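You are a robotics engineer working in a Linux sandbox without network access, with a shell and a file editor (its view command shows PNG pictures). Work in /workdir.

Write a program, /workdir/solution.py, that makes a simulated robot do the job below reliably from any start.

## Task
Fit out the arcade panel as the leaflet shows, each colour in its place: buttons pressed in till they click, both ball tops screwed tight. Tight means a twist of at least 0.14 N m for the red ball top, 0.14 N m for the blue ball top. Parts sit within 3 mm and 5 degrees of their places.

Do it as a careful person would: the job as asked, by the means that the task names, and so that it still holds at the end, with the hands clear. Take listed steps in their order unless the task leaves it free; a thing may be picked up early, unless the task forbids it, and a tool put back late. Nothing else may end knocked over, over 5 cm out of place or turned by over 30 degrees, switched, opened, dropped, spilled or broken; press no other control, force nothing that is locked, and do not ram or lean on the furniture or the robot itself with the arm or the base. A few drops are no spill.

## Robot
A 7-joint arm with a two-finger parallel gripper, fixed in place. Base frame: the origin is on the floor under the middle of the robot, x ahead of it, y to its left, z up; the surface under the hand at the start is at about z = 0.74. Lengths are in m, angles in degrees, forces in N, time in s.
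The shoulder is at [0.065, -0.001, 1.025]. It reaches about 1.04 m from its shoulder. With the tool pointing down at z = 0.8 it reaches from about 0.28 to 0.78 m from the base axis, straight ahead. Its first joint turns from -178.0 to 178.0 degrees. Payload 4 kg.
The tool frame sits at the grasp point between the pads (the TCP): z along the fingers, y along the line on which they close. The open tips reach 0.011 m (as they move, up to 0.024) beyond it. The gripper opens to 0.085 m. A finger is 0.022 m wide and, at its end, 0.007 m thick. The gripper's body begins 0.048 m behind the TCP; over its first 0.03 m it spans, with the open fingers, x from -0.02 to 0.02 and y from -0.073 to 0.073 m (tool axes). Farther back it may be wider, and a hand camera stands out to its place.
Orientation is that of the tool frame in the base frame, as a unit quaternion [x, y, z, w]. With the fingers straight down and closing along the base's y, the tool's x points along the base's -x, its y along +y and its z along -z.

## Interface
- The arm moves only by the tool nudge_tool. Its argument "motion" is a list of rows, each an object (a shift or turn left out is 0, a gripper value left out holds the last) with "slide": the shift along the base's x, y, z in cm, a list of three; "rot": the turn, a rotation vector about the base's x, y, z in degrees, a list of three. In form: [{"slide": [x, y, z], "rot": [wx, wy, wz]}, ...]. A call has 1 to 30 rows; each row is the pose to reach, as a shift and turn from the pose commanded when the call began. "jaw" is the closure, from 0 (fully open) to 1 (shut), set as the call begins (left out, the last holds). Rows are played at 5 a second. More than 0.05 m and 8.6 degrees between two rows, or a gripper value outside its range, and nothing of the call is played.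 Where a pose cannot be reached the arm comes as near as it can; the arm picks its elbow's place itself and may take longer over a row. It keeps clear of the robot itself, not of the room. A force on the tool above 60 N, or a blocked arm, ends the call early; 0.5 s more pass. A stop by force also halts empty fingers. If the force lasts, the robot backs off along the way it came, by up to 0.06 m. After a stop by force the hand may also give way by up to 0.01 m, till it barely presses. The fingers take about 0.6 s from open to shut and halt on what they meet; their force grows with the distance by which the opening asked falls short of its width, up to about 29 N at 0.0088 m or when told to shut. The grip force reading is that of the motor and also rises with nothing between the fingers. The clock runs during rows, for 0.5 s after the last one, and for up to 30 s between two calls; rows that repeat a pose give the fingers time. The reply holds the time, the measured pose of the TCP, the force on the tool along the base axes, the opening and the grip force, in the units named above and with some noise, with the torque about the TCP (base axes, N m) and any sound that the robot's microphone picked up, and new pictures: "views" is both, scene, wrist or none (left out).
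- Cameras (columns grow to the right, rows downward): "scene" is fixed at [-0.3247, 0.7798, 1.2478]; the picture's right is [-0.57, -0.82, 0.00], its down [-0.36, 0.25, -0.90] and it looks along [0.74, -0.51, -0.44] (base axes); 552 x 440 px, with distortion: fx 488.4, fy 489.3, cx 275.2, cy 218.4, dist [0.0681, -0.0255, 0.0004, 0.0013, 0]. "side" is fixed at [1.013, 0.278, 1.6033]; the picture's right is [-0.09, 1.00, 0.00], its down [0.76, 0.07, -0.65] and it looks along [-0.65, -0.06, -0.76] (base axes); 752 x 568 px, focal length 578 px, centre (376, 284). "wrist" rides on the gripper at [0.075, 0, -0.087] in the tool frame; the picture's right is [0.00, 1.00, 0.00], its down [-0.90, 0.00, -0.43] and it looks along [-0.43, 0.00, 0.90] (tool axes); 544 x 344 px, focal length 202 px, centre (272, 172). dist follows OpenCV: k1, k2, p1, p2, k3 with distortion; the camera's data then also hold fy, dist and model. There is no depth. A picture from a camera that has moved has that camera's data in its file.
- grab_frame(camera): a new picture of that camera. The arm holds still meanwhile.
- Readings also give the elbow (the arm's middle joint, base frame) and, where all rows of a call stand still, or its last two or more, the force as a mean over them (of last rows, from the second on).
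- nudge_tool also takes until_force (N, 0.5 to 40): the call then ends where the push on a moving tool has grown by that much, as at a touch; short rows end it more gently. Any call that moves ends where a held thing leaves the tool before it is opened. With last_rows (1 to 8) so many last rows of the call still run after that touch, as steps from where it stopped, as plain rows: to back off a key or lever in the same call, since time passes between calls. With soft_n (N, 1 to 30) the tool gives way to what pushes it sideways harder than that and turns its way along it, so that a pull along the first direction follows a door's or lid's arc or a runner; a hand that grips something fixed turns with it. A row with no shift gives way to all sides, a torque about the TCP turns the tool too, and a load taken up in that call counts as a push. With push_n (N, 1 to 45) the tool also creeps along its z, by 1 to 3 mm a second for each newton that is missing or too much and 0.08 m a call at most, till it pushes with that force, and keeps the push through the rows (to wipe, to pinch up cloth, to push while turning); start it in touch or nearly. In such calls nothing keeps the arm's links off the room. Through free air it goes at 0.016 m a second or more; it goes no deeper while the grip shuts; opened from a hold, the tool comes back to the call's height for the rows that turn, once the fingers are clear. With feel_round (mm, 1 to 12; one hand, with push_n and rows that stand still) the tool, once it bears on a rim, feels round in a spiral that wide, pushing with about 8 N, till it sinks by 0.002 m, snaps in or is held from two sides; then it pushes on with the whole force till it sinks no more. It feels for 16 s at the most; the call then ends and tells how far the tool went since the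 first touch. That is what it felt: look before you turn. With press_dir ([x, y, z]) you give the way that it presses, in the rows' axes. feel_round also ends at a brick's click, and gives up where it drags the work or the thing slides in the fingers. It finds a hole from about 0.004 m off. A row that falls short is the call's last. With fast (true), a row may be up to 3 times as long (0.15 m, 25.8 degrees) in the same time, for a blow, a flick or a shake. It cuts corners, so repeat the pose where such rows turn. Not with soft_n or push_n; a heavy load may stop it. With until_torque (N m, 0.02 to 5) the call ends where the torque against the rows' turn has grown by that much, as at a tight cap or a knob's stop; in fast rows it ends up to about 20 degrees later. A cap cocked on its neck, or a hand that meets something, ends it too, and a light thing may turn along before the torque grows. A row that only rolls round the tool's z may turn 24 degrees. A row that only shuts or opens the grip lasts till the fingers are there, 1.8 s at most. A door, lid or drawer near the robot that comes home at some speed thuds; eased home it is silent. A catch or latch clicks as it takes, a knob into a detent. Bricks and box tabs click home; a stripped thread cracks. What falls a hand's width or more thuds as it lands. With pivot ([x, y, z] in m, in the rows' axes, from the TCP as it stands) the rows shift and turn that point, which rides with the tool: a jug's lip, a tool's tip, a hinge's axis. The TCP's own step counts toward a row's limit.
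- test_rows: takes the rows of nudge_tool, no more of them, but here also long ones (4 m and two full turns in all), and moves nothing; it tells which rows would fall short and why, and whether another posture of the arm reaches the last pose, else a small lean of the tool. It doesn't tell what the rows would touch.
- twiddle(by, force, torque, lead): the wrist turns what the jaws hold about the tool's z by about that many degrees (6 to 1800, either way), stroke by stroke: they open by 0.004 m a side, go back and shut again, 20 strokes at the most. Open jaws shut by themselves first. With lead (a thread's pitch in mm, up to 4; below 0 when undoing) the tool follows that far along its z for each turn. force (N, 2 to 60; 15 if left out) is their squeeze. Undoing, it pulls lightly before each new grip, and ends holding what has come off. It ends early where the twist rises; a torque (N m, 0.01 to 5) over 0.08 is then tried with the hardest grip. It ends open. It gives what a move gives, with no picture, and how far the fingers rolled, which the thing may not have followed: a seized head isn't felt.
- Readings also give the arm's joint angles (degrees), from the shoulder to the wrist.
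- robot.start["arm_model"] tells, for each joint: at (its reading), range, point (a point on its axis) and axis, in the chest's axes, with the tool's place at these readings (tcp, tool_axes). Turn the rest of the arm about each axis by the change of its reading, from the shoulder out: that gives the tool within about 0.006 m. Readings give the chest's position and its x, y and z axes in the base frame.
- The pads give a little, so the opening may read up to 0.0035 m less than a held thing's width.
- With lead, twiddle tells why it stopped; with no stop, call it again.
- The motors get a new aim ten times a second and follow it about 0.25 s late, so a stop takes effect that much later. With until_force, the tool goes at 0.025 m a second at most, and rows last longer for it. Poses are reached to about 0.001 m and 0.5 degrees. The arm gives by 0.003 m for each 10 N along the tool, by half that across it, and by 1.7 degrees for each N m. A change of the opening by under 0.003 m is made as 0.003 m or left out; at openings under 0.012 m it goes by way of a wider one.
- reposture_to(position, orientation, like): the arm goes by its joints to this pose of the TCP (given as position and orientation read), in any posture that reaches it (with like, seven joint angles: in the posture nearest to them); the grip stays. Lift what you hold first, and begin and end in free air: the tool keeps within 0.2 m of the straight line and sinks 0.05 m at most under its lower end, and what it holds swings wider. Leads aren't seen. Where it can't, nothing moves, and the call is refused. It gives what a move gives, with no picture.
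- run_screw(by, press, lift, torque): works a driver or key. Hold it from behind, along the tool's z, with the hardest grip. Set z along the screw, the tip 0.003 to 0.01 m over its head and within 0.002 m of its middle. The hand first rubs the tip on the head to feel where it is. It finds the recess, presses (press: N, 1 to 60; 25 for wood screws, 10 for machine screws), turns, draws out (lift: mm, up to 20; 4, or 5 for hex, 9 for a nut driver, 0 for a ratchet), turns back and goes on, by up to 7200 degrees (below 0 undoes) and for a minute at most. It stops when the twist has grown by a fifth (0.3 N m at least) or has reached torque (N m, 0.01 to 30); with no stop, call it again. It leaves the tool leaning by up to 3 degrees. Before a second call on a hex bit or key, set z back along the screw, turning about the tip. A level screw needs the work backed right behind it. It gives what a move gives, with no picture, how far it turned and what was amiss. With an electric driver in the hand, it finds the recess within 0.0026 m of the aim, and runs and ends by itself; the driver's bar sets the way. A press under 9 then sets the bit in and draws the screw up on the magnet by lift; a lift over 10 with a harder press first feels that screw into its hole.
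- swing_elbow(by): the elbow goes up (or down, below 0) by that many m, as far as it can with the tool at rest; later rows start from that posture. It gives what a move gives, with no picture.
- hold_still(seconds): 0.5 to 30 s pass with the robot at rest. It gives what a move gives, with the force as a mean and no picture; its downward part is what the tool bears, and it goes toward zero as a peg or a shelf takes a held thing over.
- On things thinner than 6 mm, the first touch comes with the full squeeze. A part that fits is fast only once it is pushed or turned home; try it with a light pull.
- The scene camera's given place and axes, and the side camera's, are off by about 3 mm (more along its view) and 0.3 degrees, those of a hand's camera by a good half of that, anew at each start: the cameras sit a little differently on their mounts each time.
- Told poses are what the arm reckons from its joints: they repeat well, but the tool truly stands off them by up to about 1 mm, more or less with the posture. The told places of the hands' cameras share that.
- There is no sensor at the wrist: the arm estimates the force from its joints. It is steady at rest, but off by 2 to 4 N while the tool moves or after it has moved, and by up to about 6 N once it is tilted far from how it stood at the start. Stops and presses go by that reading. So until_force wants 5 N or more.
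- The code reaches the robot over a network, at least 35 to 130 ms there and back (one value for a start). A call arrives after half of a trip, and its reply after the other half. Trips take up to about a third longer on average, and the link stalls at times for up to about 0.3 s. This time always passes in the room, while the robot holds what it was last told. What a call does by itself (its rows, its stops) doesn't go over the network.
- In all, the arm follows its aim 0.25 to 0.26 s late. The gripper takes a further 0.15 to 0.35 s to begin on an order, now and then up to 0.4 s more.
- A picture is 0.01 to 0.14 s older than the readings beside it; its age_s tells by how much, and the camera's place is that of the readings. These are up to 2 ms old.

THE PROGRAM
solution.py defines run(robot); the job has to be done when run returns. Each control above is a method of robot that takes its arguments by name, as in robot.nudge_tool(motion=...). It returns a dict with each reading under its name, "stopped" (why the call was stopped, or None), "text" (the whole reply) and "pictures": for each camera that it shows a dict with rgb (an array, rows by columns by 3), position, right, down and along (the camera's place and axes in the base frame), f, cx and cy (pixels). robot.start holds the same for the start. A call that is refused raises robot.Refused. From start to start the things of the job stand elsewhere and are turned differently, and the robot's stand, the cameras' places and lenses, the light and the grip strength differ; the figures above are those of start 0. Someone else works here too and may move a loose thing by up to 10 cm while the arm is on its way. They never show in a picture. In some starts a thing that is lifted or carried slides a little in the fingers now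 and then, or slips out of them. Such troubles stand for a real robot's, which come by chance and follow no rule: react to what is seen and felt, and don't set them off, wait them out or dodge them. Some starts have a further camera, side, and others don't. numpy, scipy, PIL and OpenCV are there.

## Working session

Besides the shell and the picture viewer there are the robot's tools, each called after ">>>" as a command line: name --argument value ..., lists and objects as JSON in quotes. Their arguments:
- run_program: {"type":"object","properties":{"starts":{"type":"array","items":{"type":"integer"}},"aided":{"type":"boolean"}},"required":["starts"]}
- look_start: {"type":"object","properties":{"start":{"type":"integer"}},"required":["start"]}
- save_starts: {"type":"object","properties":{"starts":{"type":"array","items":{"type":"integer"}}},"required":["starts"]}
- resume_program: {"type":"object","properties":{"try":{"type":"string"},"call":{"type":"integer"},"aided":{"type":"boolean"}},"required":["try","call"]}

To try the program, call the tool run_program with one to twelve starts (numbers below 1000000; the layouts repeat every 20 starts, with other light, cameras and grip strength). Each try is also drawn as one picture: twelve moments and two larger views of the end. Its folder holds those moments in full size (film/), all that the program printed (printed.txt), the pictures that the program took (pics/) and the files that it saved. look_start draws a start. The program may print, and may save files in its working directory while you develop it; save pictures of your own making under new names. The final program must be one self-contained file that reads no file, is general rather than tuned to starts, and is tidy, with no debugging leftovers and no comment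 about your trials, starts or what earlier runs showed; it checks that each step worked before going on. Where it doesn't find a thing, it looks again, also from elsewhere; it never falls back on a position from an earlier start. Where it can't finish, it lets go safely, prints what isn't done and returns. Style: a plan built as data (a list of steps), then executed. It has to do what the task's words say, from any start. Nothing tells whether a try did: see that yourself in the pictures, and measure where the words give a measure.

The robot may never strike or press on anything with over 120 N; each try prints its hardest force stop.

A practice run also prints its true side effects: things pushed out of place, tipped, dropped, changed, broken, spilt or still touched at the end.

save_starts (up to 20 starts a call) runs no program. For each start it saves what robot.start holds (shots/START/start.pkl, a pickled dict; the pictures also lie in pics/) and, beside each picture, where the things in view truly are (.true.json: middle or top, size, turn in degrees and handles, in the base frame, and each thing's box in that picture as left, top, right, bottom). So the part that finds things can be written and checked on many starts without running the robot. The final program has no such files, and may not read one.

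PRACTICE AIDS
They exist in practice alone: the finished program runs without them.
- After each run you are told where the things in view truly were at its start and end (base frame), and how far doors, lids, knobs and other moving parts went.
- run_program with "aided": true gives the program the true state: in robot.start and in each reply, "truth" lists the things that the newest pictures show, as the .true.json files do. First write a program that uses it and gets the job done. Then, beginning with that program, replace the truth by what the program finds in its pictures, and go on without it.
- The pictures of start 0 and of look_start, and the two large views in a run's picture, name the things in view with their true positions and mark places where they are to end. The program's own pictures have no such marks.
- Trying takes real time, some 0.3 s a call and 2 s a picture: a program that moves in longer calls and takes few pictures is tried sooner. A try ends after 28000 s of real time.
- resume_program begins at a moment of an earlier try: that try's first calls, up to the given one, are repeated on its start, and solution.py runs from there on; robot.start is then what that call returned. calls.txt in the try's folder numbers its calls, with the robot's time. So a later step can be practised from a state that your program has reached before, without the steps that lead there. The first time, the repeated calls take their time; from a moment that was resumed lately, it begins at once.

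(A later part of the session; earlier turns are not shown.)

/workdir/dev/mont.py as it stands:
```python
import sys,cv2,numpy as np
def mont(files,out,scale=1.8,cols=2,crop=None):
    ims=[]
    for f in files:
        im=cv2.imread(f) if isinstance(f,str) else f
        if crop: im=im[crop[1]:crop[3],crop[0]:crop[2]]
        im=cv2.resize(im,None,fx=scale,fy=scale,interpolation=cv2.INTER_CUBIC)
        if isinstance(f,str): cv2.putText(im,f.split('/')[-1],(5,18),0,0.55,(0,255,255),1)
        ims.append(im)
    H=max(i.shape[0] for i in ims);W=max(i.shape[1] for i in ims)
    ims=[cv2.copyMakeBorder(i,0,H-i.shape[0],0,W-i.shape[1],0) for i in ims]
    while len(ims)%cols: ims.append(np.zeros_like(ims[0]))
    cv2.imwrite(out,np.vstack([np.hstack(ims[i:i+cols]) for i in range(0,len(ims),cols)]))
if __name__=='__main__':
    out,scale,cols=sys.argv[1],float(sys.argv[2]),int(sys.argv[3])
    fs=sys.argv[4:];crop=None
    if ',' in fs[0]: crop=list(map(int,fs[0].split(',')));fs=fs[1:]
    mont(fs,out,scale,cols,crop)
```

```bash
cd /workdir; cat dev/rec.py dev/x2.py dev/lib.py; ls dev runs runs/013* 
```

```text
# ---- development only
import pickle as _pickle, time as _time
np.set_printoptions(suppress=True, precision=1, linewidth=200)
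_LOG = open('log.txt', 'w'); _SHOTS = []; _STATE = {'n': 0}
_O = np.array([0.338, 0.253, 0.757]); _M = np.array([[1, -1, 0], [1, 1, 0], [0, 0, 2 ** .5]]) / 2 ** .5
def _b(p): return _M @ (np.asarray(p) - _O) * 1000
def _fmt(x):
    if isinstance(x, Part): return '<%s %s ax%s m%.2f %s>' % (x.name, _b(x.foot) if x.foot[2] > .5 else x.foot * 1000, np.round(x.axis * 100).astype(int), x.match, "sure" if x.sure else "")
    if isinstance(x, View): return '#%d' % (len(_SHOTS) - 1)
    if isinstance(x, Bench): return 'panel %s %.2f mount %s\n  ' % (_b(x.panel.middle), x.panel.yaw, np.round(x.hand.mount, 2).tolist()) + '\n  '.join(map(_fmt, x.loose))
    if isinstance(x, (list, tuple)): return '[' + ', '.join(map(_fmt, x)) + ']'
    if isinstance(x, np.ndarray): return str(x * 1000)
    if isinstance(x, float): return '%.4f' % x
    return str(x)
def trace(tag, step=None, **kw):
    print('T', tag, step or '', *['%s=%s' % (k, _fmt(v)) for k, v in kw.items()], file=_LOG, flush=True)
    if _SHOTS and 'name' not in _SHOTS[-1]:
        _SHOTS[-1].update(name=tag, step=str(step), info={k: (v.kind, v.colour, v.foot, v.axis) for k, v in kw.items() if isinstance(v, Part)})
    if 'bench' in kw: _pickle.dump((kw['bench'].panel.middle, kw['bench'].panel.yaw, kw['bench'].hand.mount, kw['bench'].gains), open('cal.pkl', 'wb'))
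_KNOWN = ['stopped', 'text', 'time', 'position', 'orientation', 'contact_force', 'wrist_torque', 'opening', 'grasp_force', 'joint angles', 'elbow', "joints allow a turn about the tool's z of", 'chest position', 'chest axes', 'truth', 'pictures', 'mean force']
class _Rec:
    def __init__(s, robot): s.r = robot; s.start = s.last = robot.start; s.Refused = robot.Refused
    def __getattr__(s, name):
        def call(**kw):
            r = getattr(s.r, name)(**kw); _STATE['n'] += 1
            if name == 'grab_frame':
                _SHOTS.append(dict(pic=r['pictures'][kw['camera']], position=s.last['position'], orientation=s.last['orientation'], opening=s.last['opening'], truth=r.get('truth'), call=_STATE['n']))
                print('c%d picture #%d' % (_STATE['n'], len(_SHOTS) - 1), file=_LOG)
            elif 'position' in r:
                s.last = r
                print('c%d' % _STATE['n'], name[:5], 't%.1f' % r['time'], _b(r['position']), 'y%.0f' % (bearing(Rotation.from_quat(r['orientation']).apply([0, 1, 0])) - 90), 'o%.1f' % (r['opening'] * 1000), 'F', r['contact_force'], 'Tz', r['wrist_torque'][2], {k: v for k, v in kw.items() if k not in ('motion', 'position', 'orientation', 'like')} or '', (r['stopped'] or '')[:110], {k: v for k, v in r.items() if k not in _KNOWN} or '', file=_LOG, flush=True)
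            return r
        return call
_print = print
def print(*a, **k):
    _print(*a, **k)
    if 'file' not in k: _print('P', *a, file=_LOG, flush=True)
_run = run
def run(robot):
    t = _time.time()
    try: _run(_Rec(robot))
    finally:
        for s in _SHOTS: s.setdefault('name', '')
        _pickle.dump(_SHOTS, open('shots.pkl', 'wb')); _print('wall %.0f cpu %.0f' % (_time.time() - t, _time.process_time()))

# experiment: drop parts on purpose, to practise the recovery
def _truth(bench, word):
    r = bench.robot.grab_frame(camera="scene")
    out = [(t['name'], np.round(_b(t.get('middle', t.get('top'))), 0).tolist(), t.get('size'), t.get('turn')) for t in (r.get('truth') or []) if word in t['name']]
    return out
def _run(robot):
    import os
    rng = np.random.default_rng(int.from_bytes(os.urandom(4), 'little'))
    bench = Bench(robot); fitter = Fitter(bench); hand = bench.hand
    bench.take_stock(); trace("stock", None, bench=bench)
    plan = build_plan()
    steps = [plan[i] for i in sorted(rng.choice(13, 3, replace=False))] + [plan[13], plan[15]]
    fetch = fitter.fetch
    try:
        for step in steps:
            armed = [True]
            def dropping(step):
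                fetch(step)
                if armed[0]:
                    armed[0] = False
                    share = rng.choice([0, rng.uniform(0, 1), rng.uniform(0, 1)])
                    start = hand.position
                    hand.go(at_height(start, bench.travel_height if share else rng.uniform(start[2], bench.travel_height)))
                    goal = at_height(bench.panel.world(step.place), hand.position[2])
                    hand.go(hand.position + share * 0.9 * (goal - hand.position), tilt=rng.uniform(-8, 15))
                    hand.move(hand.position + share * 0.1 * (goal - hand.position), opening=0.05, step=0.012, rest=2)
                    hand.move(opening=0.0, tilt=0.0, rest=3)
                    print('DROP', step, 'at', _b(hand.position), hand.sounds[-1:])
            fitter.fetch = dropping
            try: fitter.carry_out(step)
            except Impasse as e: print('IMPASSE', e); fitter.withdraw(); fitter.missing_at = None
    finally:
        fitter.withdraw()
import sys,pickle,glob
exec(''.join(open(f).read() for f in sorted(glob.glob('/workdir/src/[a-y]_*.py'))))
from mont import mont
from geo import B,toB
np.set_printoptions(suppress=True,precision=2,linewidth=200)
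def shots(run): return pickle.load(open(f'/workdir/runs/{run}/shots.pkl','rb'))
def draw(view,fits,k=5,half=45,centre=None):
    c=view.project(fits[0][1]+fits[0][2]*0.014) if centre is None else centre
    x0,y0=int(c[0]-half),int(c[1]-half)
    M=np.float32([[k,0,-x0*k+(k-1)/2],[0,k,-y0*k+(k-1)/2]])
    im=cv2.warpAffine(np.ascontiguousarray(view.rgb[:,:,::-1]),M,(2*half*k,2*half*k),flags=cv2.INTER_CUBIC)
    for kind,foot,axis in fits:
        P,_=silhouette(view,kind,foot,axis); px=view.project(P)
        for p,ok in zip(px,view.shows(px)):
            q=M@[p[0],p[1],1]; cv2.circle(im,(int(round(q[0])),int(round(q[1]))),1,(0,255,0) if ok else (0,0,255),-1)
    return im
def wv(s,mount=np.zeros(6)): return wrist_view(s['pic'],np.array(s['position']),Rotation.from_quat(s['orientation']),s['opening'],mount)
def showmask(v):
    im=v.rgb[:,:,::-1].copy(); im[v.free==0]=(im[v.free==0]*0.6+np.array([60,0,60])).astype(np.uint8); return im
T_={'blue':[(0,0),(300,71)],'yellow':[(-300,1),(300,1)],'purple':[(-370,1),(370,141)],'white':[(-300,71),(370,71)],'red':[(-370,71),(300,141)],'orange':[(-300,141)],'green':[(-370,141),(370,1)]}
items=[(c,'button',B(u/1e3,w/1e3,.757)) for c,ps in T_.items() for u,w in ps]+[('black','sleeve',B(s*.089,0,.763)) for s in(1,-1)]+[('black','disc',B(s*.155,0,.773)) for s in(1,-1)]+[('red','ball',B(-.221,0,.763)),('blue','ball',B(.221,0,.763))]
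def hideholes(v,panel):
    v.hide([rings('disc',panel.world(h))[0]*0.8+0.2*panel.world(h) for h in HOLES.values()]+[np.vstack([rings('sleeve',panel.world(h,z))[0] for z in(0,.008)]) for h in SHAFTS.values()],1)
dev:
across.py
ba.py
base.py
build.sh
cal008.pkl
e1.py
e2.py
e3.py
e4.py
e5.py
e6.py
geo.py
lib.py
mont.py
rec.py
show.py
src_v1
t1.py
t10.py
t11.py
t12.py
t13.py
t14.py
t15.py
t16.py
t17.py
t18.py
t19.py
t2.py
t20.py
t21.py
t22.py
t3.py
t4.py
t5.py
t6.py
t7.py
t8.py
t9.py
x1.py
x2.py

runs:
002_start0
003_start0
004_start0
005_start0
006_start0
007_start0
007_start1
008_start22
008_start23
008_start24
008_start25
008_start26
008_start27
008_start28
008_start29
008_start30
008_start31
008_start32
008_start35
009_start33
009_start34
009_start36
009_start37
010_start33
010_start36
010_start38
010_start39
011_start140
011_start241
011_start342
011_start443
011_start544
011_start645
011_start746
011_start847
012_start40
012_start41
012_start42
013_start1057
013_start1158
013_start1259
013_start148
013_start249
013_start350
013_start451
013_start552
013_start653
013_start754
013_start855
013_start956

runs/013_start1057:
cal.pkl
calls.txt
film
film.png
log.txt
pics
printed.txt
shots.pkl
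solution.py

runs/013_start1158:
cal.pkl
calls.txt
film
film.png
log.txt
pics
printed.txt
shots.pkl
solution.py

runs/013_start1259:
cal.pkl
calls.txt
film
film.png
log.txt
pics
printed.txt
shots.pkl
solution.py

runs/013_start148:
cal.pkl
calls.txt
film
film.png
log.txt
pics
printed.txt
shots.pkl
solution.py

runs/013_start249:
cal.pkl
calls.txt
film
film.png
log.txt
pics
printed.txt
shots.pkl
solution.py

runs/013_start350:
cal.pkl
calls.txt
film
film.png
log.txt
pics
printed.txt
shots.pkl
solution.py

runs/013_start451:
cal.pkl
calls.txt
film
film.png
log.txt
pics
printed.txt
shots.pkl
solution.py

runs/013_start552:
cal.pkl
calls.txt
film
film.png
log.txt
pics
printed.txt
shots.pkl
solution.py

runs/013_start653:
cal.pkl
calls.txt
film
film.png
log.txt
pics
printed.txt
shots.pkl
solution.py

runs/013_start754:
cal.pkl
calls.txt
film
film.png
log.txt
pics
printed.txt
shots.pkl
solution.py

runs/013_start855:
cal.pkl
calls.txt
film
film.png
log.txt
pics
printed.txt
shots.pkl
solution.py

runs/013_start956:
cal.pkl
calls.txt
film
film.png
log.txt
pics
printed.txt
shots.pkl
solution.py
```

```bash
cd /workdir; grep -n "disc" runs/013_start1057/log.txt | head -60; 
```

```text
40:  <black disc [154.5  -0.5  16. ] ax[  0   0 100] m0.70 sure>
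41:  <black disc [-155.3   -0.6   16.2] ax[  0   0 100] m0.70 sure>
391:T B  part=<black sleeve [-89.1  -0.7   5.9] ax[  0   0 100] m0.88 sure> rivals=[<black disc [-89.6   0.6  19.2] ax[  0   0 100] m0.19 >]
428:T B  part=<black sleeve [88.8 -0.8  5.8] ax[  0   0 100] m0.81 sure> rivals=[<black disc [89.4 -0.3 17.5] ax[  0   0 100] m0.26 >]
455:T A  part=<black disc [-155.3   -0.6   16.2] ax[  0   0 100] m0.70 sure> moved=[-0.1  0.5  0. ] share=0.8130 colours={'black'}
456:T grasp black disc at player 1 stick grasp=Grasp(yaw=np.float64(-165.03702176019823), tilt=0, shift=0.0, width=0.04, drawback=0.0)
461:T B  part=<black disc [-155.5   -0.5   16.1] ax[  0   0 100] m0.75 sure> rivals=[<black sleeve [-155.9   -1.3    2.9] ax[  0   0 100] m0.24 >]
467:T C  view=#60 held=<black disc [-0.   0.  17.5] ax[   0    0 -100] m0.70 sure> fit=<black disc [-1.  -0.7 19.4] ax[   1    0 -100] m0.67 sure>
471:T lowered black disc at player 1 stick above=-0.0295
475:T D black disc at player 1 stick view=#61 off=[ 0.   0.  -2.3] down=0.4906 up=0.1201
479:T A  part=<black disc [154.5  -0.5  16. ] ax[  0   0 100] m0.70 sure> moved=[-0.1 -0.1  0. ] share=0.8546 colours={'black'}
480:T grasp black disc at player 2 stick grasp=Grasp(yaw=np.float64(-165.03702176019823), tilt=0, shift=0.0, width=0.04, drawback=0.0)
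485:T B  part=<black disc [154.5  -0.6  16.2] ax[  0   0 100] m0.66 sure> rivals=[<black sleeve [153.7  -1.4   2.8] ax[  0   0 100] m0.26 >]
489:P black disc at player 2 stick: a move ended early (stopped in row 3: the held thing left the tool)
491:T setback black disc at player 2 stick view=#64
493:P black disc at player 2 stick: the part has dropped
495:T setback black disc at player 2 stick view=#65
504:T study  rough=<black disc [172.3  35.6  17.1] ax[  0   0 100] m0.92 > middle=[173.3  33.6  10.1] part=<black disc [172.1  34.9  -0.1] ax[  0   0 100] m0.58 > seen=3
507:T A  part=<black disc [172.1  34.9  -0.1] ax[  0   0 100] m0.58 sure> moved=[-0.  -0.1  0. ] share=0.7837 colours={'black'}
508:T grasp black disc at player 2 stick grasp=Grasp(yaw=np.float64(-135.03702176019823), tilt=0, shift=0.0, width=0.04, drawback=0.0)
514:T B  part=<black disc [172.2  34.7  -0.5] ax[  0   0 100] m-1.00 sure> rivals=[<black sleeve [172.6  36.3 -15.8] ax[  0   0 100] m0.53 >]
518:P black disc at player 2 stick: a move ended early (stopped in row 3: the held thing left the tool)
520:T setback black disc at player 2 stick view=#72
522:P black disc at player 2 stick: the part has dropped
524:T setback black disc at player 2 stick view=#73
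533:T study  rough=<black disc [303.5  39.   17.1] ax[  0   0 100] m0.94 > middle=[308.9  37.1   1.7] part=<black disc [308.4  36.6  -0.4] ax[  0   0 100] m0.87 > seen=3
536:T A  part=<black disc [308.4  36.6  -0.4] ax[  0   0 100] m0.87 sure> moved=[ 0.2 -0.4  0. ] share=0.8467 colours={'black'}
537:T grasp black disc at player 2 stick grasp=Grasp(yaw=np.float64(-120.03702176019823), tilt=0, shift=0.0, width=0.04, drawback=0.0)
543:T B  part=<black disc [308.8  36.4   0.1] ax[  0   0 100] m0.87 sure> rivals=[<black sleeve [309.6  36.  -12.5] ax[  0   0 100] m0.25 >]
546:P black disc at player 2 stick: the grip has the wrong width
548:T setback black disc at player 2 stick view=#80
558:T study  rough=<black disc [311.5  38.7  17.1] ax[  0   0 100] m0.93 > middle=[310.2  37.7   1.9] part=<black disc [309.6  37.1  -0.4] ax[  0   0 100] m0.89 > seen=3
561:T A  part=<black disc [309.6  37.1  -0.4] ax[  0   0 100] m0.89 sure> moved=[ 0.2 -0.2  0. ] share=0.9016 colours={'black'}
562:T grasp black disc at player 2 stick grasp=Grasp(yaw=np.float64(-120.03702176019823), tilt=0, shift=0.0, width=0.04, drawback=0.0)
568:T B  part=<black disc [309.9  37.1  -0.1] ax[  0   0 100] m0.90 sure> rivals=[<black sleeve [309.9  36.6 -12.4] ax[  0   0 100] m0.24 >]
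571:P black disc at player 2 stick: the grip has the wrong width
573:T setback black disc at player 2 stick view=#87
583:T study  rough=<black disc [330.7  45.   17.1] ax[  0   0 100] m0.96 > middle=[330.7  44.2   2.5] part=<black disc [330.1  43.5   0.1] ax[  0   0 100] m0.92 > seen=3
586:T A  part=<black disc [330.1  43.5   0.1] ax[  0   0 100] m0.92 sure> moved=[-0.  -0.2  0. ] share=0.9127 colours={'black'}
587:T grasp black disc at player 2 stick grasp=Grasp(yaw=np.float64(-135.03702176019823), tilt=0, shift=0.0, width=0.04, drawback=0.0)
593:T B  part=<black disc [330.3  43.2   0.1] ax[  0   0 100] m0.91 sure> rivals=[<black sleeve [330.3  46.3  -8.2] ax[  0   0 100] m0.40 >]
596:P black disc at player 2 stick: the grip has the wrong width
598:T setback black disc at player 2 stick view=#94
608:T study  rough=<black disc [342.6  47.6  17.1] ax[  0   0 100] m0.91 > middle=[341.8  46.2   1.5] part=<black disc [341.4  45.8  -0.1] ax[  0   0 100] m0.87 > seen=3
611:T A  part=<black disc [341.4  45.8  -0.1] ax[  0   0 100] m0.87 sure> moved=[-0.1 -0.2  0. ] share=0.9090 colours={'black'}
612:T grasp black disc at player 2 stick grasp=Grasp(yaw=np.float64(-135.03702176019823), tilt=0, shift=0.0, width=0.04, drawback=0.0)
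618:T B  part=<black disc [341.6  45.5  -0.2] ax[  0   0 100] m0.92 sure> rivals=[<black sleeve [341.7  48.5  -8.4] ax[  0   0 100] m0.37 >]
621:P black disc at player 2 stick: a move ended early (stopped in row 3: the held thing left the tool)
623:T setback black disc at player 2 stick view=#101
625:P black disc at player 2 stick: the part has dropped
627:T setback black disc at player 2 stick view=#102
637:T study  rough=<black disc [331.9  47.1  17.1] ax[  0   0 100] m0.90 > middle=[330.5  46.1   2.3] part=<black disc [330.   45.5   0.1] ax[  0   0 100] m0.88 > seen=3
640:T A  part=<black disc [330.   45.5   0.1] ax[  0   0 100] m0.88 sure> moved=[ 0.  -0.2  0. ] share=0.8866 colours={'black'}
641:T grasp black disc at player 2 stick grasp=Grasp(yaw=np.float64(-135.03702176019823), tilt=0, shift=0.0, width=0.04, drawback=0.0)
647:T B  part=<black disc [330.2  45.2   0.2] ax[  0   0 100] m0.90 sure> rivals=[<black sleeve [329.9  44.4 -12.4] ax[  0   0 100] m0.32 >]
651:P black disc at player 2 stick: a move ended early (stopped in row 3: the held thing left the tool)
653:T setback black disc at player 2 stick view=#109
655:P black disc at player 2 stick: the part has dropped
657:T setback black disc at player 2 stick view=#110
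666:T study  rough=<black disc [314.5  47.5  17.1] ax[  0   0 100] m0.96 > middle=[312.7  46.4   2.6] part=<black disc [312.2  45.8   0.1] ax[  0   0 100] m0.90 > seen=3
```

```bash
cd /workdir; grep -n "sleeve at player 1" runs/013_start552/log.txt | cut -c1-260 | head -40; echo; grep -n "disc at" runs/013_start1259/log.txt | cut -c1-260| head
```

```text
386:T grasp black sleeve at player 1 stick grasp=Grasp(yaw=np.float64(-135.08716435504232), tilt=0, shift=0.0, width=0.0144, drawback=0.0)
401:T lowered black sleeve at player 1 stick above=-0.0085
410:T lowered black sleeve at player 1 stick above=-0.0094
414:T lowered black sleeve at player 1 stick above=-0.0188
418:T lowered black sleeve at player 1 stick above=-0.0116
428:T lowered black sleeve at player 1 stick above=-0.0108
438:T lowered black sleeve at player 1 stick above=-0.0113
442:T lowered black sleeve at player 1 stick above=-0.0092
446:T lowered black sleeve at player 1 stick above=-0.0037
448:P black sleeve at player 1 stick: the part does not go on
450:T setback black sleeve at player 1 stick view=#54
470:T grasp black sleeve at player 1 stick grasp=Grasp(yaw=np.float64(-135.08716435504232), tilt=0, shift=0.0, width=0.0144, drawback=0.0)
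485:T lowered black sleeve at player 1 stick above=-0.0347
489:T D black sleeve at player 1 stick view=#61 off=[ 0.   0.  -1.3] down=0.2881 up=0.1572

449:T grasp black disc at player 1 stick grasp=Grasp(yaw=np.float64(-164.99137557830068), tilt=0, shift=0.0, width=0.04, drawback=0.0)
464:T lowered black disc at player 1 stick above=-0.0297
468:T D black disc at player 1 stick view=#60 off=[0.  0.  1.9] down=0.3169 up=0.0475
473:T grasp black disc at player 2 stick grasp=Grasp(yaw=np.float64(-164.99137557830068), tilt=0, shift=0.0, width=0.04, drawback=0.0)
489:T lowered black disc at player 2 stick above=-0.0112
496:P black disc at player 2 stick: the part lies askew in the fingers
498:T setback black disc at player 2 stick view=#65
517:T grasp black disc at player 2 stick grasp=Grasp(yaw=np.float64(-134.99137557830068), tilt=0, shift=0.0, width=0.04, drawback=0.0)
533:T lowered black disc at player 2 stick above=-0.0356
537:T D black disc at player 2 stick view=#72 off=[0.  0.  0.3] down=0.2026 up=0.0733
```

```bash
cd /workdir; sed -n 479,548p runs/013_start1057/log.txt | cut -c1-230
```

```text
T A  part=<black disc [154.5  -0.5  16. ] ax[  0   0 100] m0.70 sure> moved=[-0.1 -0.1  0. ] share=0.8546 colours={'black'}
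T grasp black disc at player 2 stick grasp=Grasp(yaw=np.float64(-165.03702176019823), tilt=0, shift=0.0, width=0.04, drawback=0.0)
c340 nudge t484.7 [154.7  -0.3 161.3] y-165 o56.4 F [-1.7, 0.8, 0.7] Tz -0.01 {'jaw': 0.3411764705882353}  
c341 nudge t486.1 [153.9  -0.4  68.8] y-165 o56.4 F [1.8, 1.7, 0.6] Tz 0.14   
c342 nudge t488.3 [154.2  -0.1  33. ] y-165 o56.4 F [-0.5, -0.2, 0.2] Tz 0.14 {'until_force': 6}  
c343 picture #63
T B  part=<black disc [154.5  -0.6  16.2] ax[  0   0 100] m0.66 sure> rivals=[<black sleeve [153.7  -1.4   2.8] ax[  0   0 100] m0.26 >]
c344 nudge t490.5 [153.9  -0.1  33.7] y-165 o40.0 F [-0.4, -0.3, 0.3] Tz 0.16 {'jaw': 1.0}  
c345 nudge t492.0 [154.5  -0.6  53.7] y-165 o40.0 F [1.5, 0.9, 0.0] Tz 0.1   
c346 nudge t494.0 [154.5  -0.2 161.7] y-165 o0.0 F [-0.4, 0.2, 1.0] Tz 0.2  stopped in row 3: the held thing left the tool; the commanded pose is now the measured one {'heard': 'thud', 'stopped in row 3': 'the held thing left the 
P black disc at player 2 stick: a move ended early (stopped in row 3: the held thing left the tool)
c347 picture #64
T setback black disc at player 2 stick view=#64
c348 nudge t495.5 [154.4  -0.3 161.8] y-165 o0.0 F [-0.3, 0.6, 0.6] Tz 0.18   
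P black disc at player 2 stick: the part has dropped
c349 picture #65
T setback black disc at player 2 stick view=#65
c350 nudge t497.1 [139.4 -28.7 270.2] y-162 o50.4 F [0.4, 1.1, -0.1] Tz 0.03 {'jaw': 0.4117647058823529}  
c351 picture #66
c352 nudge t498.8 [212.7 -27.9 180.8] y-162 o50.4 F [-0.4, 2.2, 0.9] Tz 0.18 {'jaw': 0.4117647058823529}  
c353 picture #67
c354 nudge t500.4 [184.9  59.9 180.9] y-162 o50.4 F [-1.1, 0.5, 0.1] Tz 0.18 {'jaw': 0.4117647058823529}  
c355 picture #68
c356 nudge t502.0 [ 97.2  31.  181. ] y-162 o50.4 F [0.2, 1.8, -0.5] Tz 0.15 {'jaw': 0.4117647058823529}  
c357 picture #69
T study  rough=<black disc [172.3  35.6  17.1] ax[  0   0 100] m0.92 > middle=[173.3  33.6  10.1] part=<black disc [172.1  34.9  -0.1] ax[  0   0 100] m0.58 > seen=3
c358 nudge t505.4 [172.5  -3.3 160.6] y-135 o56.4 F [-1.4, 2.1, 0.1] Tz 0.16 {'jaw': 0.3411764705882353}  
c359 picture #70
T A  part=<black disc [172.1  34.9  -0.1] ax[  0   0 100] m0.58 sure> moved=[-0.  -0.1  0. ] share=0.7837 colours={'black'}
T grasp black disc at player 2 stick grasp=Grasp(yaw=np.float64(-135.03702176019823), tilt=0, shift=0.0, width=0.04, drawback=0.0)
c360 nudge t507.1 [171.5  34.9 161.1] y-135 o56.4 F [-0.1, 1.0, -0.6] Tz 0.08 {'jaw': 0.3411764705882353}  
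c361 nudge t508.5 [171.9  34.4  52.3] y-135 o56.4 F [1.2, 0.4, 0.6] Tz 0.15   
c362 nudge t511.1 [172.   34.4  19.9] y-135 o56.4 F [0.2, 1.8, 0.2] Tz 0.26 {'until_force': 6} stopped in row 9: the force on the tool changed by as much as was asked; the commanded pose now lies on the ro {'stopped in row 9': "th
c363 nudge t511.9 [172.3  34.6  22.1] y-135 o56.4 F [0.3, 0.4, -0.8] Tz 0.23   
c364 picture #71
T B  part=<black disc [172.2  34.7  -0.5] ax[  0   0 100] m-1.00 sure> rivals=[<black sleeve [172.6  36.3 -15.8] ax[  0   0 100] m0.53 >]
c365 nudge t514.0 [172.2  34.9  22.9] y-135 o40.0 F [-0.9, 1.7, 1.7] Tz 0.27 {'jaw': 1.0}  
c366 nudge t515.2 [172.   34.6  42.5] y-135 o40.0 F [0.8, 0.5, 0.8] Tz 0.11   
c367 nudge t516.9 [171.5  33.9 160.8] y-135 o27.1 F [0.5, 2.9, 0.9] Tz 0.12  stopped in row 3: the held thing left the tool; the commanded pose is now the measured one {'stopped in row 3': 'the held thing left the tool; the comman
P black disc at player 2 stick: a move ended early (stopped in row 3: the held thing left the tool)
c368 picture #72
T setback black disc at player 2 stick view=#72
c369 nudge t518.5 [171.8  34.3 161. ] y-135 o0.0 F [-1.5, 1.3, 0.2] Tz 0.08   
P black disc at player 2 stick: the part has dropped
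c370 picture #73
T setback black disc at player 2 stick view=#73
c371 nudge t520.2 [157.    5.9 270.6] y-162 o50.4 F [-0.5, 0.7, 0.8] Tz 0.16 {'jaw': 0.4117647058823529}  
c372 picture #74
c373 nudge t522.5 [331.4 -31.  180.9] y-173 o50.4 F [-0.9, 1.6, -0.5] Tz 0.11 {'jaw': 0.4117647058823529}  
c374 picture #75
c375 nudge t524.1 [320.1  60.9 180.7] y-173 o50.4 F [-0.1, 1.4, -0.7] Tz 0.06 {'jaw': 0.4117647058823529}  
c376 picture #76
c377 nudge t525.7 [228.9  49.9 180.7] y-173 o50.4 F [0.4, 1.8, 0.5] Tz 0.06 {'jaw': 0.4117647058823529}  
c378 picture #77
T study  rough=<black disc [303.5  39.   17.1] ax[  0   0 100] m0.94 > middle=[308.9  37.1   1.7] part=<black disc [308.4  36.6  -0.4] ax[  0   0 100] m0.87 > seen=3
c379 nudge t529.5 [318.1  -0.1 160.8] y-120 o56.4 F [-0.7, 2.1, -0.1] Tz 0.05 {'jaw': 0.3411764705882353}  
c380 picture #78
T A  part=<black disc [308.4  36.6  -0.4] ax[  0   0 100] m0.87 sure> moved=[ 0.2 -0.4  0. ] share=0.8467 colours={'black'}
T grasp black disc at player 2 stick grasp=Grasp(yaw=np.float64(-120.03702176019823), tilt=0, shift=0.0, width=0.04, drawback=0.0)
c381 nudge t531.2 [309.1  36.4 160.9] y-120 o56.4 F [1.3, 1.9, 1.1] Tz 0.17 {'jaw': 0.3411764705882353}  
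c382 nudge t532.7 [308.7  36.3  51.7] y-120 o56.4 F [0.3, 0.2, 1.0] Tz 0.17   
c383 nudge t535.2 [309.   36.6  20.1] y-120 o56.4 F [-1.4, 1.8, 0.7] Tz 0.16 {'until_force': 6} stopped in row 9: the force on the tool changed by as much as was asked; the commanded pose now lies on the ro {'stopped in row 9': "t
c384 nudge t536.0 [309.1  36.8  22.2] y-120 o56.4 F [1.2, 0.1, 0.4] Tz 0.13   
c385 picture #79
T B  part=<black disc [308.8  36.4   0.1] ax[  0   0 100] m0.87 sure> rivals=[<black sleeve [309.6  36.  -12.5] ax[  0   0 100] m0.25 >]
c386 nudge t537.8 [308.6  37.6  26.5] y-120 o0.0 F [-0.6, 1.0, 8.0] Tz 0.2 {'jaw': 1.0}  
c387 nudge t539.9 [308.5  37.5  26.9] y-120 o55.9 F [0.9, -0.2, -1.0] Tz 0.14 {'jaw': 0.3411764705882353}  
P black disc at player 2 stick: the grip has the wrong width
c388 picture #80
T setback black disc at player 2 stick view=#80
```

```bash
cd /workdir; sed -n 384,490p runs/013_start552/log.txt | cut -c1-230; 
```

```text
c273 picture #48
T A  part=<black sleeve [-88.8   0.    6.4] ax[  0   0 100] m0.82 sure> moved=[ 0.2 -0.2  0. ] share=0.9037 colours={'black'}
T grasp black sleeve at player 1 stick grasp=Grasp(yaw=np.float64(-135.08716435504232), tilt=0, shift=0.0, width=0.0144, drawback=0.0)
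c274 nudge t386.2 [-89.1   0.3 160.3] y-135 o34.9 F [0.3, -0.2, -1.1] Tz -0.32 {'jaw': 0.588235294117647}  
c275 nudge t387.4 [-89.7  -0.3  76.8] y-135 o34.9 F [0.0, 0.9, -1.6] Tz -0.23   
c276 nudge t389.7 [-89.3   0.5  41.7] y-135 o34.9 F [0.2, 2.1, 0.4] Tz -0.1 {'until_force': 6}  
c277 picture #49
T B  part=<black sleeve [-88.5  -0.2   5.7] ax[  0   0 100] m0.87 sure> rivals=[<black disc [-89.5   0.6  18.1] ax[  0   0 100] m0.25 >]
c278 nudge t391.4 [-89.2   0.4  41.6] y-135 o14.4 F [0.2, 2.2, 0.3] Tz -0.08 {'jaw': 1.0}  
c279 nudge t392.5 [-89.   -0.2  61.8] y-135 o14.4 F [-0.3, 0.2, -1.4] Tz -0.2   
c280 nudge t393.9 [-89.   -0.1 160.8] y-135 o14.4 F [0.4, 0.8, -1.3] Tz -0.25   
c281 nudge t395.7 [-195.2  146.1  159.9] y-135 o14.4 F [-0.2, 2.3, -0.8] Tz -0.19   
c282 picture #50
T C  view=#50 held=<black sleeve [-0.6  0.  35.9] ax[   0    0 -100] m0.82 sure> fit=<black sleeve [-1.6 -0.2 37.4] ax[  -2    0 -100] m0.98 sure>
T follow  shift=[ 0.3 -0.   0. ] share=0.9231
c283 nudge t396.9 [-195.   146.2  150.4] y-135 o14.4 F [-0.6, -0.4, 1.1] Tz -0.23   
c284 nudge t399.4 [-194.5  146.5  133.4] y-135 o14.4 F [1.8, 1.7, -0.7] Tz -0.3 {'until_force': 12} stopped in row 10: the force on the tool changed by as much as was asked; the commanded pose now lies on the r {'stopped in row 10
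T lowered black sleeve at player 1 stick above=-0.0085
c285 nudge t400.2 [-194.5  146.   151.9] y-135 o14.4 F [0.9, 0.5, -0.7] Tz -0.29   
c286 nudge t401.1 [-194.6  146.1  162. ] y-135 o14.4 F [0.8, 0.9, -0.6] Tz -0.27   
c287 nudge t402.1 [-194.5  146.2  161.7] y-135 o14.4 F [0.8, 0.9, -0.8] Tz -0.28   
c288 picture #51
T C  view=#51 held=<black sleeve [-1.2 -0.2 35.9] ax[   0    0 -100] m0.82 sure> fit=<black sleeve [-3.7 -0.2 39. ] ax[   2    0 -100] m1.00 sure>
T follow  shift=[ 0.3 -0.   0. ] share=0.8417
c289 nudge t403.2 [-194.8  148.3  152.9] y-135 o14.4 F [1.5, 0.6, 1.2] Tz -0.24   
c290 nudge t405.9 [-194.5  148.3  134.1] y-135 o14.4 F [2.0, 2.0, -0.1] Tz -0.07 {'until_force': 12} stopped in row 11: the force on the tool changed by as much as was asked; the commanded pose now lies on the r {'stopped in row 1
T lowered black sleeve at player 1 stick above=-0.0094
c291 nudge t406.7 [-194.5  148.6  152.4] y-135 o14.4 F [1.3, 0.6, -1.0] Tz -0.25   
c292 nudge t407.6 [-194.2  147.   153. ] y-135 o14.4 F [1.7, 1.9, -0.8] Tz -0.19   
c293 nudge t410.8 [-194.3  146.8  124.7] y-135 o14.4 F [1.3, 0.9, -0.6] Tz -0.1 {'until_force': 12} stopped in row 13: the force on the tool changed by as much as was asked; the commanded pose now lies on the r {'stopped in row 13
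T lowered black sleeve at player 1 stick above=-0.0188
c294 nudge t411.6 [-194.2  146.4  152.9] y-135 o14.4 F [1.1, 1.7, -1.2] Tz -0.19   
c295 nudge t412.6 [-194.7  150.   152.7] y-135 o14.4 F [-0.9, 0.3, -0.3] Tz -0.2   
c296 nudge t415.4 [-194.4  149.3  131.9] y-135 o14.4 F [1.2, 1.6, 0.0] Tz -0.26 {'until_force': 12} stopped in row 11: the force on the tool changed by as much as was asked; the commanded pose now lies on the r {'stopped in row 11
T lowered black sleeve at player 1 stick above=-0.0116
c297 nudge t416.2 [-194.4  149.7  152.6] y-135 o14.4 F [-1.4, 1.8, -0.9] Tz -0.13   
c298 nudge t417.1 [-194.4  149.6  161.2] y-135 o14.4 F [1.1, 0.7, -2.4] Tz -0.3   
c299 nudge t418.1 [-194.8  148.6  160.9] y-135 o14.4 F [0.5, 1.7, 0.3] Tz -0.32   
c300 picture #52
T C  view=#52 held=<black sleeve [-3.4 -0.2 37.5] ax[   0    0 -100] m0.82 sure> fit=<black sleeve [-6.3 -0.2 36.9] ax[ 22   0 -98] m0.93 sure>
T follow  shift=[ 0.4 -0.1  0. ] share=0.8898
c301 nudge t419.3 [-194.9  148.6  160.4] y-135 o14.4 F [2.4, 1.1, -1.0] Tz -0.18   
c302 nudge t420.4 [-193.2  143.5  153. ] y-135 o14.4 F [1.0, 2.2, 1.1] Tz -0.23   
c303 nudge t423.2 [-193.7  143.6  132.9] y-135 o14.4 F [1.5, 1.8, -0.2] Tz -0.26 {'until_force': 12} stopped in row 11: the force on the tool changed by as much as was asked; the commanded pose now lies on the r {'stopped in row 1
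T lowered black sleeve at player 1 stick above=-0.0108
c304 nudge t423.9 [-193.1  142.8  153.1] y-135 o14.4 F [1.1, 0.7, -0.7] Tz -0.34   
c305 nudge t424.9 [-193.6  143.5  160.9] y-135 o14.4 F [1.5, 1.4, -0.3] Tz -0.22   
c306 nudge t426.1 [-195.   151.9  161.4] y-135 o14.4 F [-1.6, 0.0, -0.6] Tz -0.04   
c307 picture #53
T C  view=#53 held=<black sleeve [-6.4 -0.2 37.2] ax[ 22   0 -98] m0.82 sure> fit=<black sleeve [-6.6 -0.5 36.7] ax[ 25   0 -97] m0.94 sure>
T follow  shift=[ 0.1 -0.1  0. ] share=0.8632
c308 nudge t427.4 [-195.2  151.3  160.7] y-135 o14.4 F [2.2, 0.9, 0.3] Tz -0.08   
c309 nudge t428.4 [-196.2  143.3  153.4] y-135 o14.4 F [2.6, 2.3, 0.1] Tz -0.12   
c310 nudge t430.9 [-194.7  142.9  132.4] y-135 o14.4 F [1.8, -1.6, 1.9] Tz -0.29 {'until_force': 12} stopped in row 10: the force on the tool changed by as much as was asked; the commanded pose now lies on the r {'stopped in row 1
T lowered black sleeve at player 1 stick above=-0.0113
c311 nudge t431.7 [-196.6  143.   153. ] y-135 o14.4 F [0.9, 2.5, -1.6] Tz -0.19   
c312 nudge t432.7 [-194.9  139.9  153.2] y-135 o14.4 F [1.1, 1.8, -1.1] Tz -0.2   
c313 nudge t435.3 [-194.7  140.4  134.5] y-135 o14.4 F [2.5, 1.3, 0.2] Tz -0.28 {'until_force': 12} stopped in row 10: the force on the tool changed by as much as was asked; the commanded pose now lies on the r {'stopped in row 10
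T lowered black sleeve at player 1 stick above=-0.0092
c314 nudge t436.0 [-194.9  139.6  152.6] y-135 o14.4 F [0.9, 0.5, -1.5] Tz -0.19   
c315 nudge t437.0 [-195.1  146.4  152.9] y-135 o14.4 F [0.1, -0.1, -0.4] Tz -0.14   
c316 nudge t439.2 [-194.5  147.2  140. ] y-135 o14.4 F [-0.3, 1.5, 1.8] Tz -0.19 {'until_force': 12} stopped in row 8: the force on the tool changed by as much as was asked; the commanded pose now lies on the ro {'stopped in row 8
T lowered black sleeve at player 1 stick above=-0.0037
c317 nudge t439.9 [-194.2  146.4  152.3] y-135 o14.4 F [2.0, 1.8, 0.1] Tz -0.24   
P black sleeve at player 1 stick: the part does not go on
c318 picture #54
T setback black sleeve at player 1 stick view=#54
c319 nudge t441.4 [-194.5  146.6  152.5] y-135 o14.4 F [2.0, 1.7, 0.0] Tz -0.24   
T set down  held=<black sleeve [-6.4 -0.5 37.2] ax[ 22   0 -98] m0.82 sure> tilt=-12.4984 yaw=-146.2829 merit=0.0079
c320 nudge t442.5 [-194.5  147.1  160.8] y-135 o14.4 F [1.0, 2.4, -1.4] Tz -0.32   
c321 nudge t444.6 [ 65.5 208.3 180.9] y-147 o14.4 F [1.4, 1.7, -0.4] Tz -0.27   
c322 nudge t445.8 [ 65.1 209.2 121.6] y-147 o14.4 F [1.2, 0.3, -1.3] Tz -0.18   
c323 nudge t448.8 [ 64.8 208.8 104.7] y-147 o14.4 F [1.2, 1.3, 1.2] Tz -0.18 {'until_force': 6} stopped in row 12: the force on the tool changed by as much as was asked; the commanded pose now lies on the r {'stopped in row 12': "
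c324 nudge t450.1 [ 64.8 208.8 104.7] y-147 o26.5 F [1.4, 1.5, 0.8] Tz -0.18 {'jaw': 0.6894117647058824}  
c325 nudge t451.5 [ 64.8 208.8 134.6] y-147 o26.5 F [0.8, 0.6, -1.2] Tz -0.3   
c326 nudge t452.2 [ 65.5 209.  160.5] y-147 o26.5 F [0.7, 1.8, -0.1] Tz -0.36   
c327 nudge t453.4 [119.1 152.  181.1] y-146 o50.4 F [-0.8, 1.8, -1.2] Tz -0.05 {'jaw': 0.4117647058823529}  
c328 picture #55
c329 nudge t455.0 [ 68.  228.2 181.2] y-146 o50.4 F [0.7, 1.3, -0.3] Tz -0.31 {'jaw': 0.4117647058823529}  
c330 picture #56
c331 nudge t456.5 [ -9.  177.3 181.2] y-146 o50.4 F [1.2, 0.3, -0.7] Tz -0.13 {'jaw': 0.4117647058823529}  
c332 picture #57
T study  rough=<black sleeve [ 64.7 210.7  67. ] ax[  0   0 100] m0.82 > middle=[ 67.5 211.1  81.5] part=<black sleeve [ 65.2 210.9  70.2] ax[  0   0 100] m0.65 > seen=3
c333 nudge t459.1 [ 65.1 160.4 160.9] y-135 o35.1 F [-0.4, 1.7, -0.7] Tz -0.23 {'jaw': 0.588235294117647}  
c334 picture #58
T A  part=<black sleeve [ 65.2 210.9  70.2] ax[  0   0 100] m0.65 sure> moved=[-0.  -0.1  0. ] share=0.6792 colours={'black'}
T grasp black sleeve at player 1 stick grasp=Grasp(yaw=np.float64(-135.08716435504232), tilt=0, shift=0.0, width=0.0144, drawback=0.0)
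c335 nudge t461.0 [ 64.9 211.  160.5] y-135 o35.1 F [1.1, 0.4, -0.7] Tz -0.17 {'jaw': 0.588235294117647}  
c336 nudge t461.9 [ 64.9 211.  141.3] y-135 o35.1 F [0.1, 1.3, -0.3] Tz -0.15   
c337 nudge t464.1 [ 65.2 210.7 105.4] y-135 o35.1 F [0.2, 0.7, 0.3] Tz -0.21 {'until_force': 6}  
c338 picture #59
T B  part=<black sleeve [ 65.1 210.7  69.9] ax[  0   0 100] m0.81 sure> rivals=[<black disc [ 64.6 206.5  76.9] ax[  0   0 100] m0.11 >]
c339 nudge t465.6 [ 65.1 210.7 106.5] y-135 o14.4 F [-0.4, 1.3, -1.3] Tz -0.18 {'jaw': 1.0}  
c340 nudge t466.8 [ 64.8 211.  126.7] y-135 o14.4 F [-0.4, 2.1, -1.5] Tz -0.32   
c341 nudge t467.7 [ 64.5 210.9 160.1] y-135 o14.4 F [-0.6, 1.5, -0.8] Tz -0.1   
c342 nudge t469.8 [-195.3  144.7  160.9] y-135 o14.4 F [-0.3, 0.6, -0.9] Tz -0.21   
c343 picture #60
T C  view=#60 held=<black sleeve [ 0.2  0.  36.6] ax[   0    0 -100] m0.65 sure> fit=<black sleeve [ 0.1 -0.2 36.9] ax[   0    0 -100] m0.95 sure>
T follow  shift=[0.4 0.  0. ] share=0.8607
c344 nudge t471.0 [-195.   145.   151.6] y-135 o14.4 F [0.2, 0.4, -0.1] Tz -0.11   
c345 nudge t474.5 [-193.9  145.1  107.9] y-135 o14.4 F [0.9, 1.1, 0.2] Tz -0.03 {'until_force': 12}  
T lowered black sleeve at player 1 stick above=-0.0347
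c346 nudge t475.9 [-193.8  145.   107.9] y-135 o30.4 F [0.8, 1.1, 0.2] Tz -0.04 {'jaw': 0.6470588235294118}  
c347 nudge t477.0 [-194.4  145.2  147. ] y-135 o30.4 F [0.9, 1.0, -0.3] Tz -0.2   
c348 picture #61
T D black sleeve at player 1 stick view=#61 off=[ 0.   0.  -1.3] down=0.2881 up=0.1572
c349 nudge t478.5 [-194.4  145.2  160.4] y-135 o30.4 F [-0.7, 3.3, -0.5] Tz -0.17   
```

```bash
cd /workdir; sed -n 472,537p runs/013_start1259/log.txt | cut -c1-230; 
```

```text
T A  part=<black disc [155.4   0.1  16.4] ax[  0   0 100] m0.70 sure> moved=[-0.3  0.   0. ] share=0.6902 colours={'black'}
T grasp black disc at player 2 stick grasp=Grasp(yaw=np.float64(-164.99137557830068), tilt=0, shift=0.0, width=0.04, drawback=0.0)
c336 nudge t462.5 [155.8  -0.1 160.8] y-165 o56.8 F [0.2, 0.6, -0.2] Tz 0.02 {'jaw': 0.3411764705882353}  
c337 nudge t464.1 [155.2  -0.2  67.9] y-165 o56.8 F [1.1, -0.6, -0.6] Tz 0.14   
c338 nudge t466.2 [155.8  -0.1  33.4] y-165 o56.8 F [-0.1, 0.1, -1.2] Tz 0.11 {'until_force': 6}  
c339 picture #62
T B  part=<black disc [155.4  -0.1  16.5] ax[  0   0 100] m0.63 sure> rivals=[<black sleeve [151.5  -5.1  -3.1] ax[  0   0 100] m0.18 >]
c340 nudge t468.4 [156.1  -0.2  33.4] y-165 o40.0 F [-0.1, 0.0, -1.2] Tz 0.11 {'jaw': 1.0}  
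c341 nudge t469.5 [155.4  -0.1  53.5] y-165 o40.0 F [-0.5, -0.8, -0.8] Tz -0.15   
c342 nudge t471.0 [155.8   0.5 161.3] y-165 o40.0 F [-0.1, 1.4, 0.1] Tz 0.12   
c343 nudge t472.9 [ 45.9 145.5 160.7] y-135 o40.0 F [-1.2, 0.8, 0.3] Tz 0.17   
c344 picture #63
T C  view=#63 held=<black disc [-0.2  0.  16.9] ax[   0    0 -100] m0.70 sure> fit=<black disc [-1.6  0.9 16.6] ax[  -7    0 -100] m0.69 sure>
T follow  shift=[-0.  -0.2  0. ] share=0.8902
c345 nudge t473.9 [ 46.4 145.2 160.8] y-135 o40.0 F [0.3, -0.4, -0.5] Tz 0.23   
c346 nudge t474.8 [ 44.8 147.6 132.1] y-135 o40.0 F [-1.2, 1.3, 0.0] Tz 0.2   
c347 nudge t477.6 [ 44.9 147.1 111.8] y-135 o40.0 F [0.3, -1.1, 0.4] Tz 0.1 {'until_force': 12} stopped in row 11: the force on the tool changed by as much as was asked; the commanded pose now lies on the r {'stopped in row 11': "
T lowered black disc at player 2 stick above=-0.0112
c348 nudge t478.3 [ 44.6 147.1 131.6] y-135 o40.0 F [0.0, 1.1, -1.9] Tz 0.08   
c349 nudge t479.2 [ 44.8 147.1 160.6] y-135 o40.0 F [0.8, -1.8, -1.1] Tz 0.13   
c350 nudge t480.2 [ 44.8 146.2 160.6] y-135 o40.0 F [0.1, -0.9, -1.1] Tz 0.19   
c351 picture #64
T C  view=#64 held=<black disc [-1.4  0.9 16.9] ax[  -7    0 -100] m0.70 sure> fit=<black disc [-0.7  0.7 15.4] ax[ 41   0 -91] m0.77 sure>
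T follow  shift=[0.5 0.2 0. ] share=0.8868
P black disc at player 2 stick: the part lies askew in the fingers
c352 picture #65
T setback black disc at player 2 stick view=#65
c353 nudge t481.8 [ 44.8 146.2 160.4] y-135 o40.0 F [0.2, -0.8, -1.1] Tz 0.19   
T set down  held=<black disc [-1.4  0.7 16.8] ax[ 41   0 -91] m0.70 sure> tilt=-24.3648 yaw=-71.2877 merit=0.0017
c354 nudge t485.2 [ 70.9 208.  181. ] y-72 o40.0 F [-0.8, -0.4, -0.3] Tz 0.06   
c355 nudge t486.4 [ 71.  207.7  99.6] y-72 o40.0 F [-2.4, 0.2, -0.2] Tz -0.11   
c356 nudge t488.1 [ 71.3 208.1  95.7] y-72 o40.0 F [-2.0, -0.8, -0.4] Tz -0.22 {'until_force': 6} stopped in row 6: the force on the tool changed by as much as was asked; the commanded pose now lies on the ro {'stopped in row 6': 
c357 nudge t489.4 [ 71.3 208.1  95.7] y-72 o51.5 F [-1.9, -0.6, -0.9] Tz -0.22 {'jaw': 0.388235294117647}  
c358 nudge t490.8 [ 70.9 207.8 125.8] y-72 o51.5 F [-2.4, 0.3, -2.5] Tz -0.31   
c359 nudge t491.7 [ 70.9 207.4 161.3] y-72 o51.5 F [-2.4, 0.6, -1.1] Tz -0.08   
c360 nudge t495.0 [121.6 152.  180.7] y-146 o51.5 F [0.1, 0.4, 0.0] Tz -0.04 {'jaw': 0.4117647058823529}  
c361 picture #66
c362 nudge t496.6 [ 70.1 228.8 180.9] y-146 o51.5 F [0.0, 0.4, -1.2] Tz 0.07 {'jaw': 0.4117647058823529}  
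c363 picture #67
c364 nudge t498.1 [ -5.9 178.2 181.3] y-146 o51.5 F [-0.9, -1.6, 1.2] Tz -0.04 {'jaw': 0.4117647058823529}  
c365 picture #68
T study  rough=<black disc [ 66.6 211.3  79.8] ax[  0   0 100] m0.70 > middle=[ 67.  211.1  71.5] part=<black disc [ 66.7 210.2  70. ] ax[  0   0 100] m0.63 > seen=2
c366 nudge t500.3 [ 67.5 161.1 160.3] y-135 o56.8 F [0.5, -1.6, -0.8] Tz 0.03 {'jaw': 0.3411764705882353}  
c367 picture #69
T A  part=<black disc [ 66.7 210.2  70. ] ax[  0   0 100] m0.63 sure> moved=[0.1 0.2 0. ] share=0.6087 colours={'black'}
T grasp black disc at player 2 stick grasp=Grasp(yaw=np.float64(-134.99137557830068), tilt=0, shift=0.0, width=0.04, drawback=0.0)
c368 nudge t502.4 [ 67.  209.9 160.4] y-135 o56.8 F [0.0, -0.6, 1.3] Tz 0.12 {'jaw': 0.3411764705882353}  
c369 nudge t503.3 [ 66.8 210.4 121.8] y-135 o56.8 F [-0.2, -1.3, -1.2] Tz 0.03   
c370 nudge t505.8 [ 67.  210.4  90. ] y-135 o56.8 F [-0.4, -0.9, -0.1] Tz 0.15 {'until_force': 6} stopped in row 9: the force on the tool changed by as much as was asked; the commanded pose now lies on the ro {'stopped in row 9': 
c371 nudge t506.5 [ 67.  210.4  92.3] y-135 o56.8 F [-0.2, 0.2, -3.5] Tz -0.06   
c372 picture #70
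T B  part=<black disc [ 66.7 210.3  70.8] ax[  0   0 100] m0.71 sure> rivals=[<black sleeve [ 66.8 211.3  59.4] ax[  0   0 100] m0.32 >]
c373 nudge t508.6 [ 67.4 210.1  93.2] y-135 o40.0 F [-1.7, -0.1, 0.4] Tz -0.06 {'jaw': 1.0}  
c374 nudge t509.8 [ 67.7 210.2 112.5] y-135 o40.0 F [-1.5, 0.2, -0.7] Tz 0.08   
c375 nudge t510.8 [ 67.7 210.1 160.4] y-135 o40.0 F [0.2, 0.3, -1.5] Tz 0.0   
c376 nudge t512.1 [ 46.  144.5 160.9] y-135 o40.0 F [-0.3, -0.8, -0.9] Tz 0.0   
c377 picture #71
T C  view=#71 held=<black disc [ 0.2  0.  22.4] ax[   0    0 -100] m0.63 sure> fit=<black disc [-1.   0.5 23.8] ax[   2    0 -100] m0.76 sure>
T follow  shift=[ 0.4 -0.2  0. ] share=0.9222
c378 nudge t513.3 [ 46.4 144.8 137.1] y-135 o40.0 F [-0.8, 0.5, 0.8] Tz 0.03   
c379 nudge t516.9 [ 46.  145.1  93. ] y-135 o40.0 F [1.2, -2.2, 0.1] Tz 0.13 {'until_force': 12}  
T lowered black disc at player 2 stick above=-0.0356
c380 nudge t518.4 [ 46.  145.2  93.5] y-135 o50.4 F [1.2, -1.9, -0.4] Tz 0.12 {'jaw': 0.4117647058823529}  
c381 nudge t519.4 [ 45.5 145.  120. ] y-135 o50.4 F [0.4, -1.3, -1.1] Tz -0.01   
c382 picture #72
T D black disc at player 2 stick view=#72 off=[0.  0.  0.3] down=0.2026 up=0.0733
```

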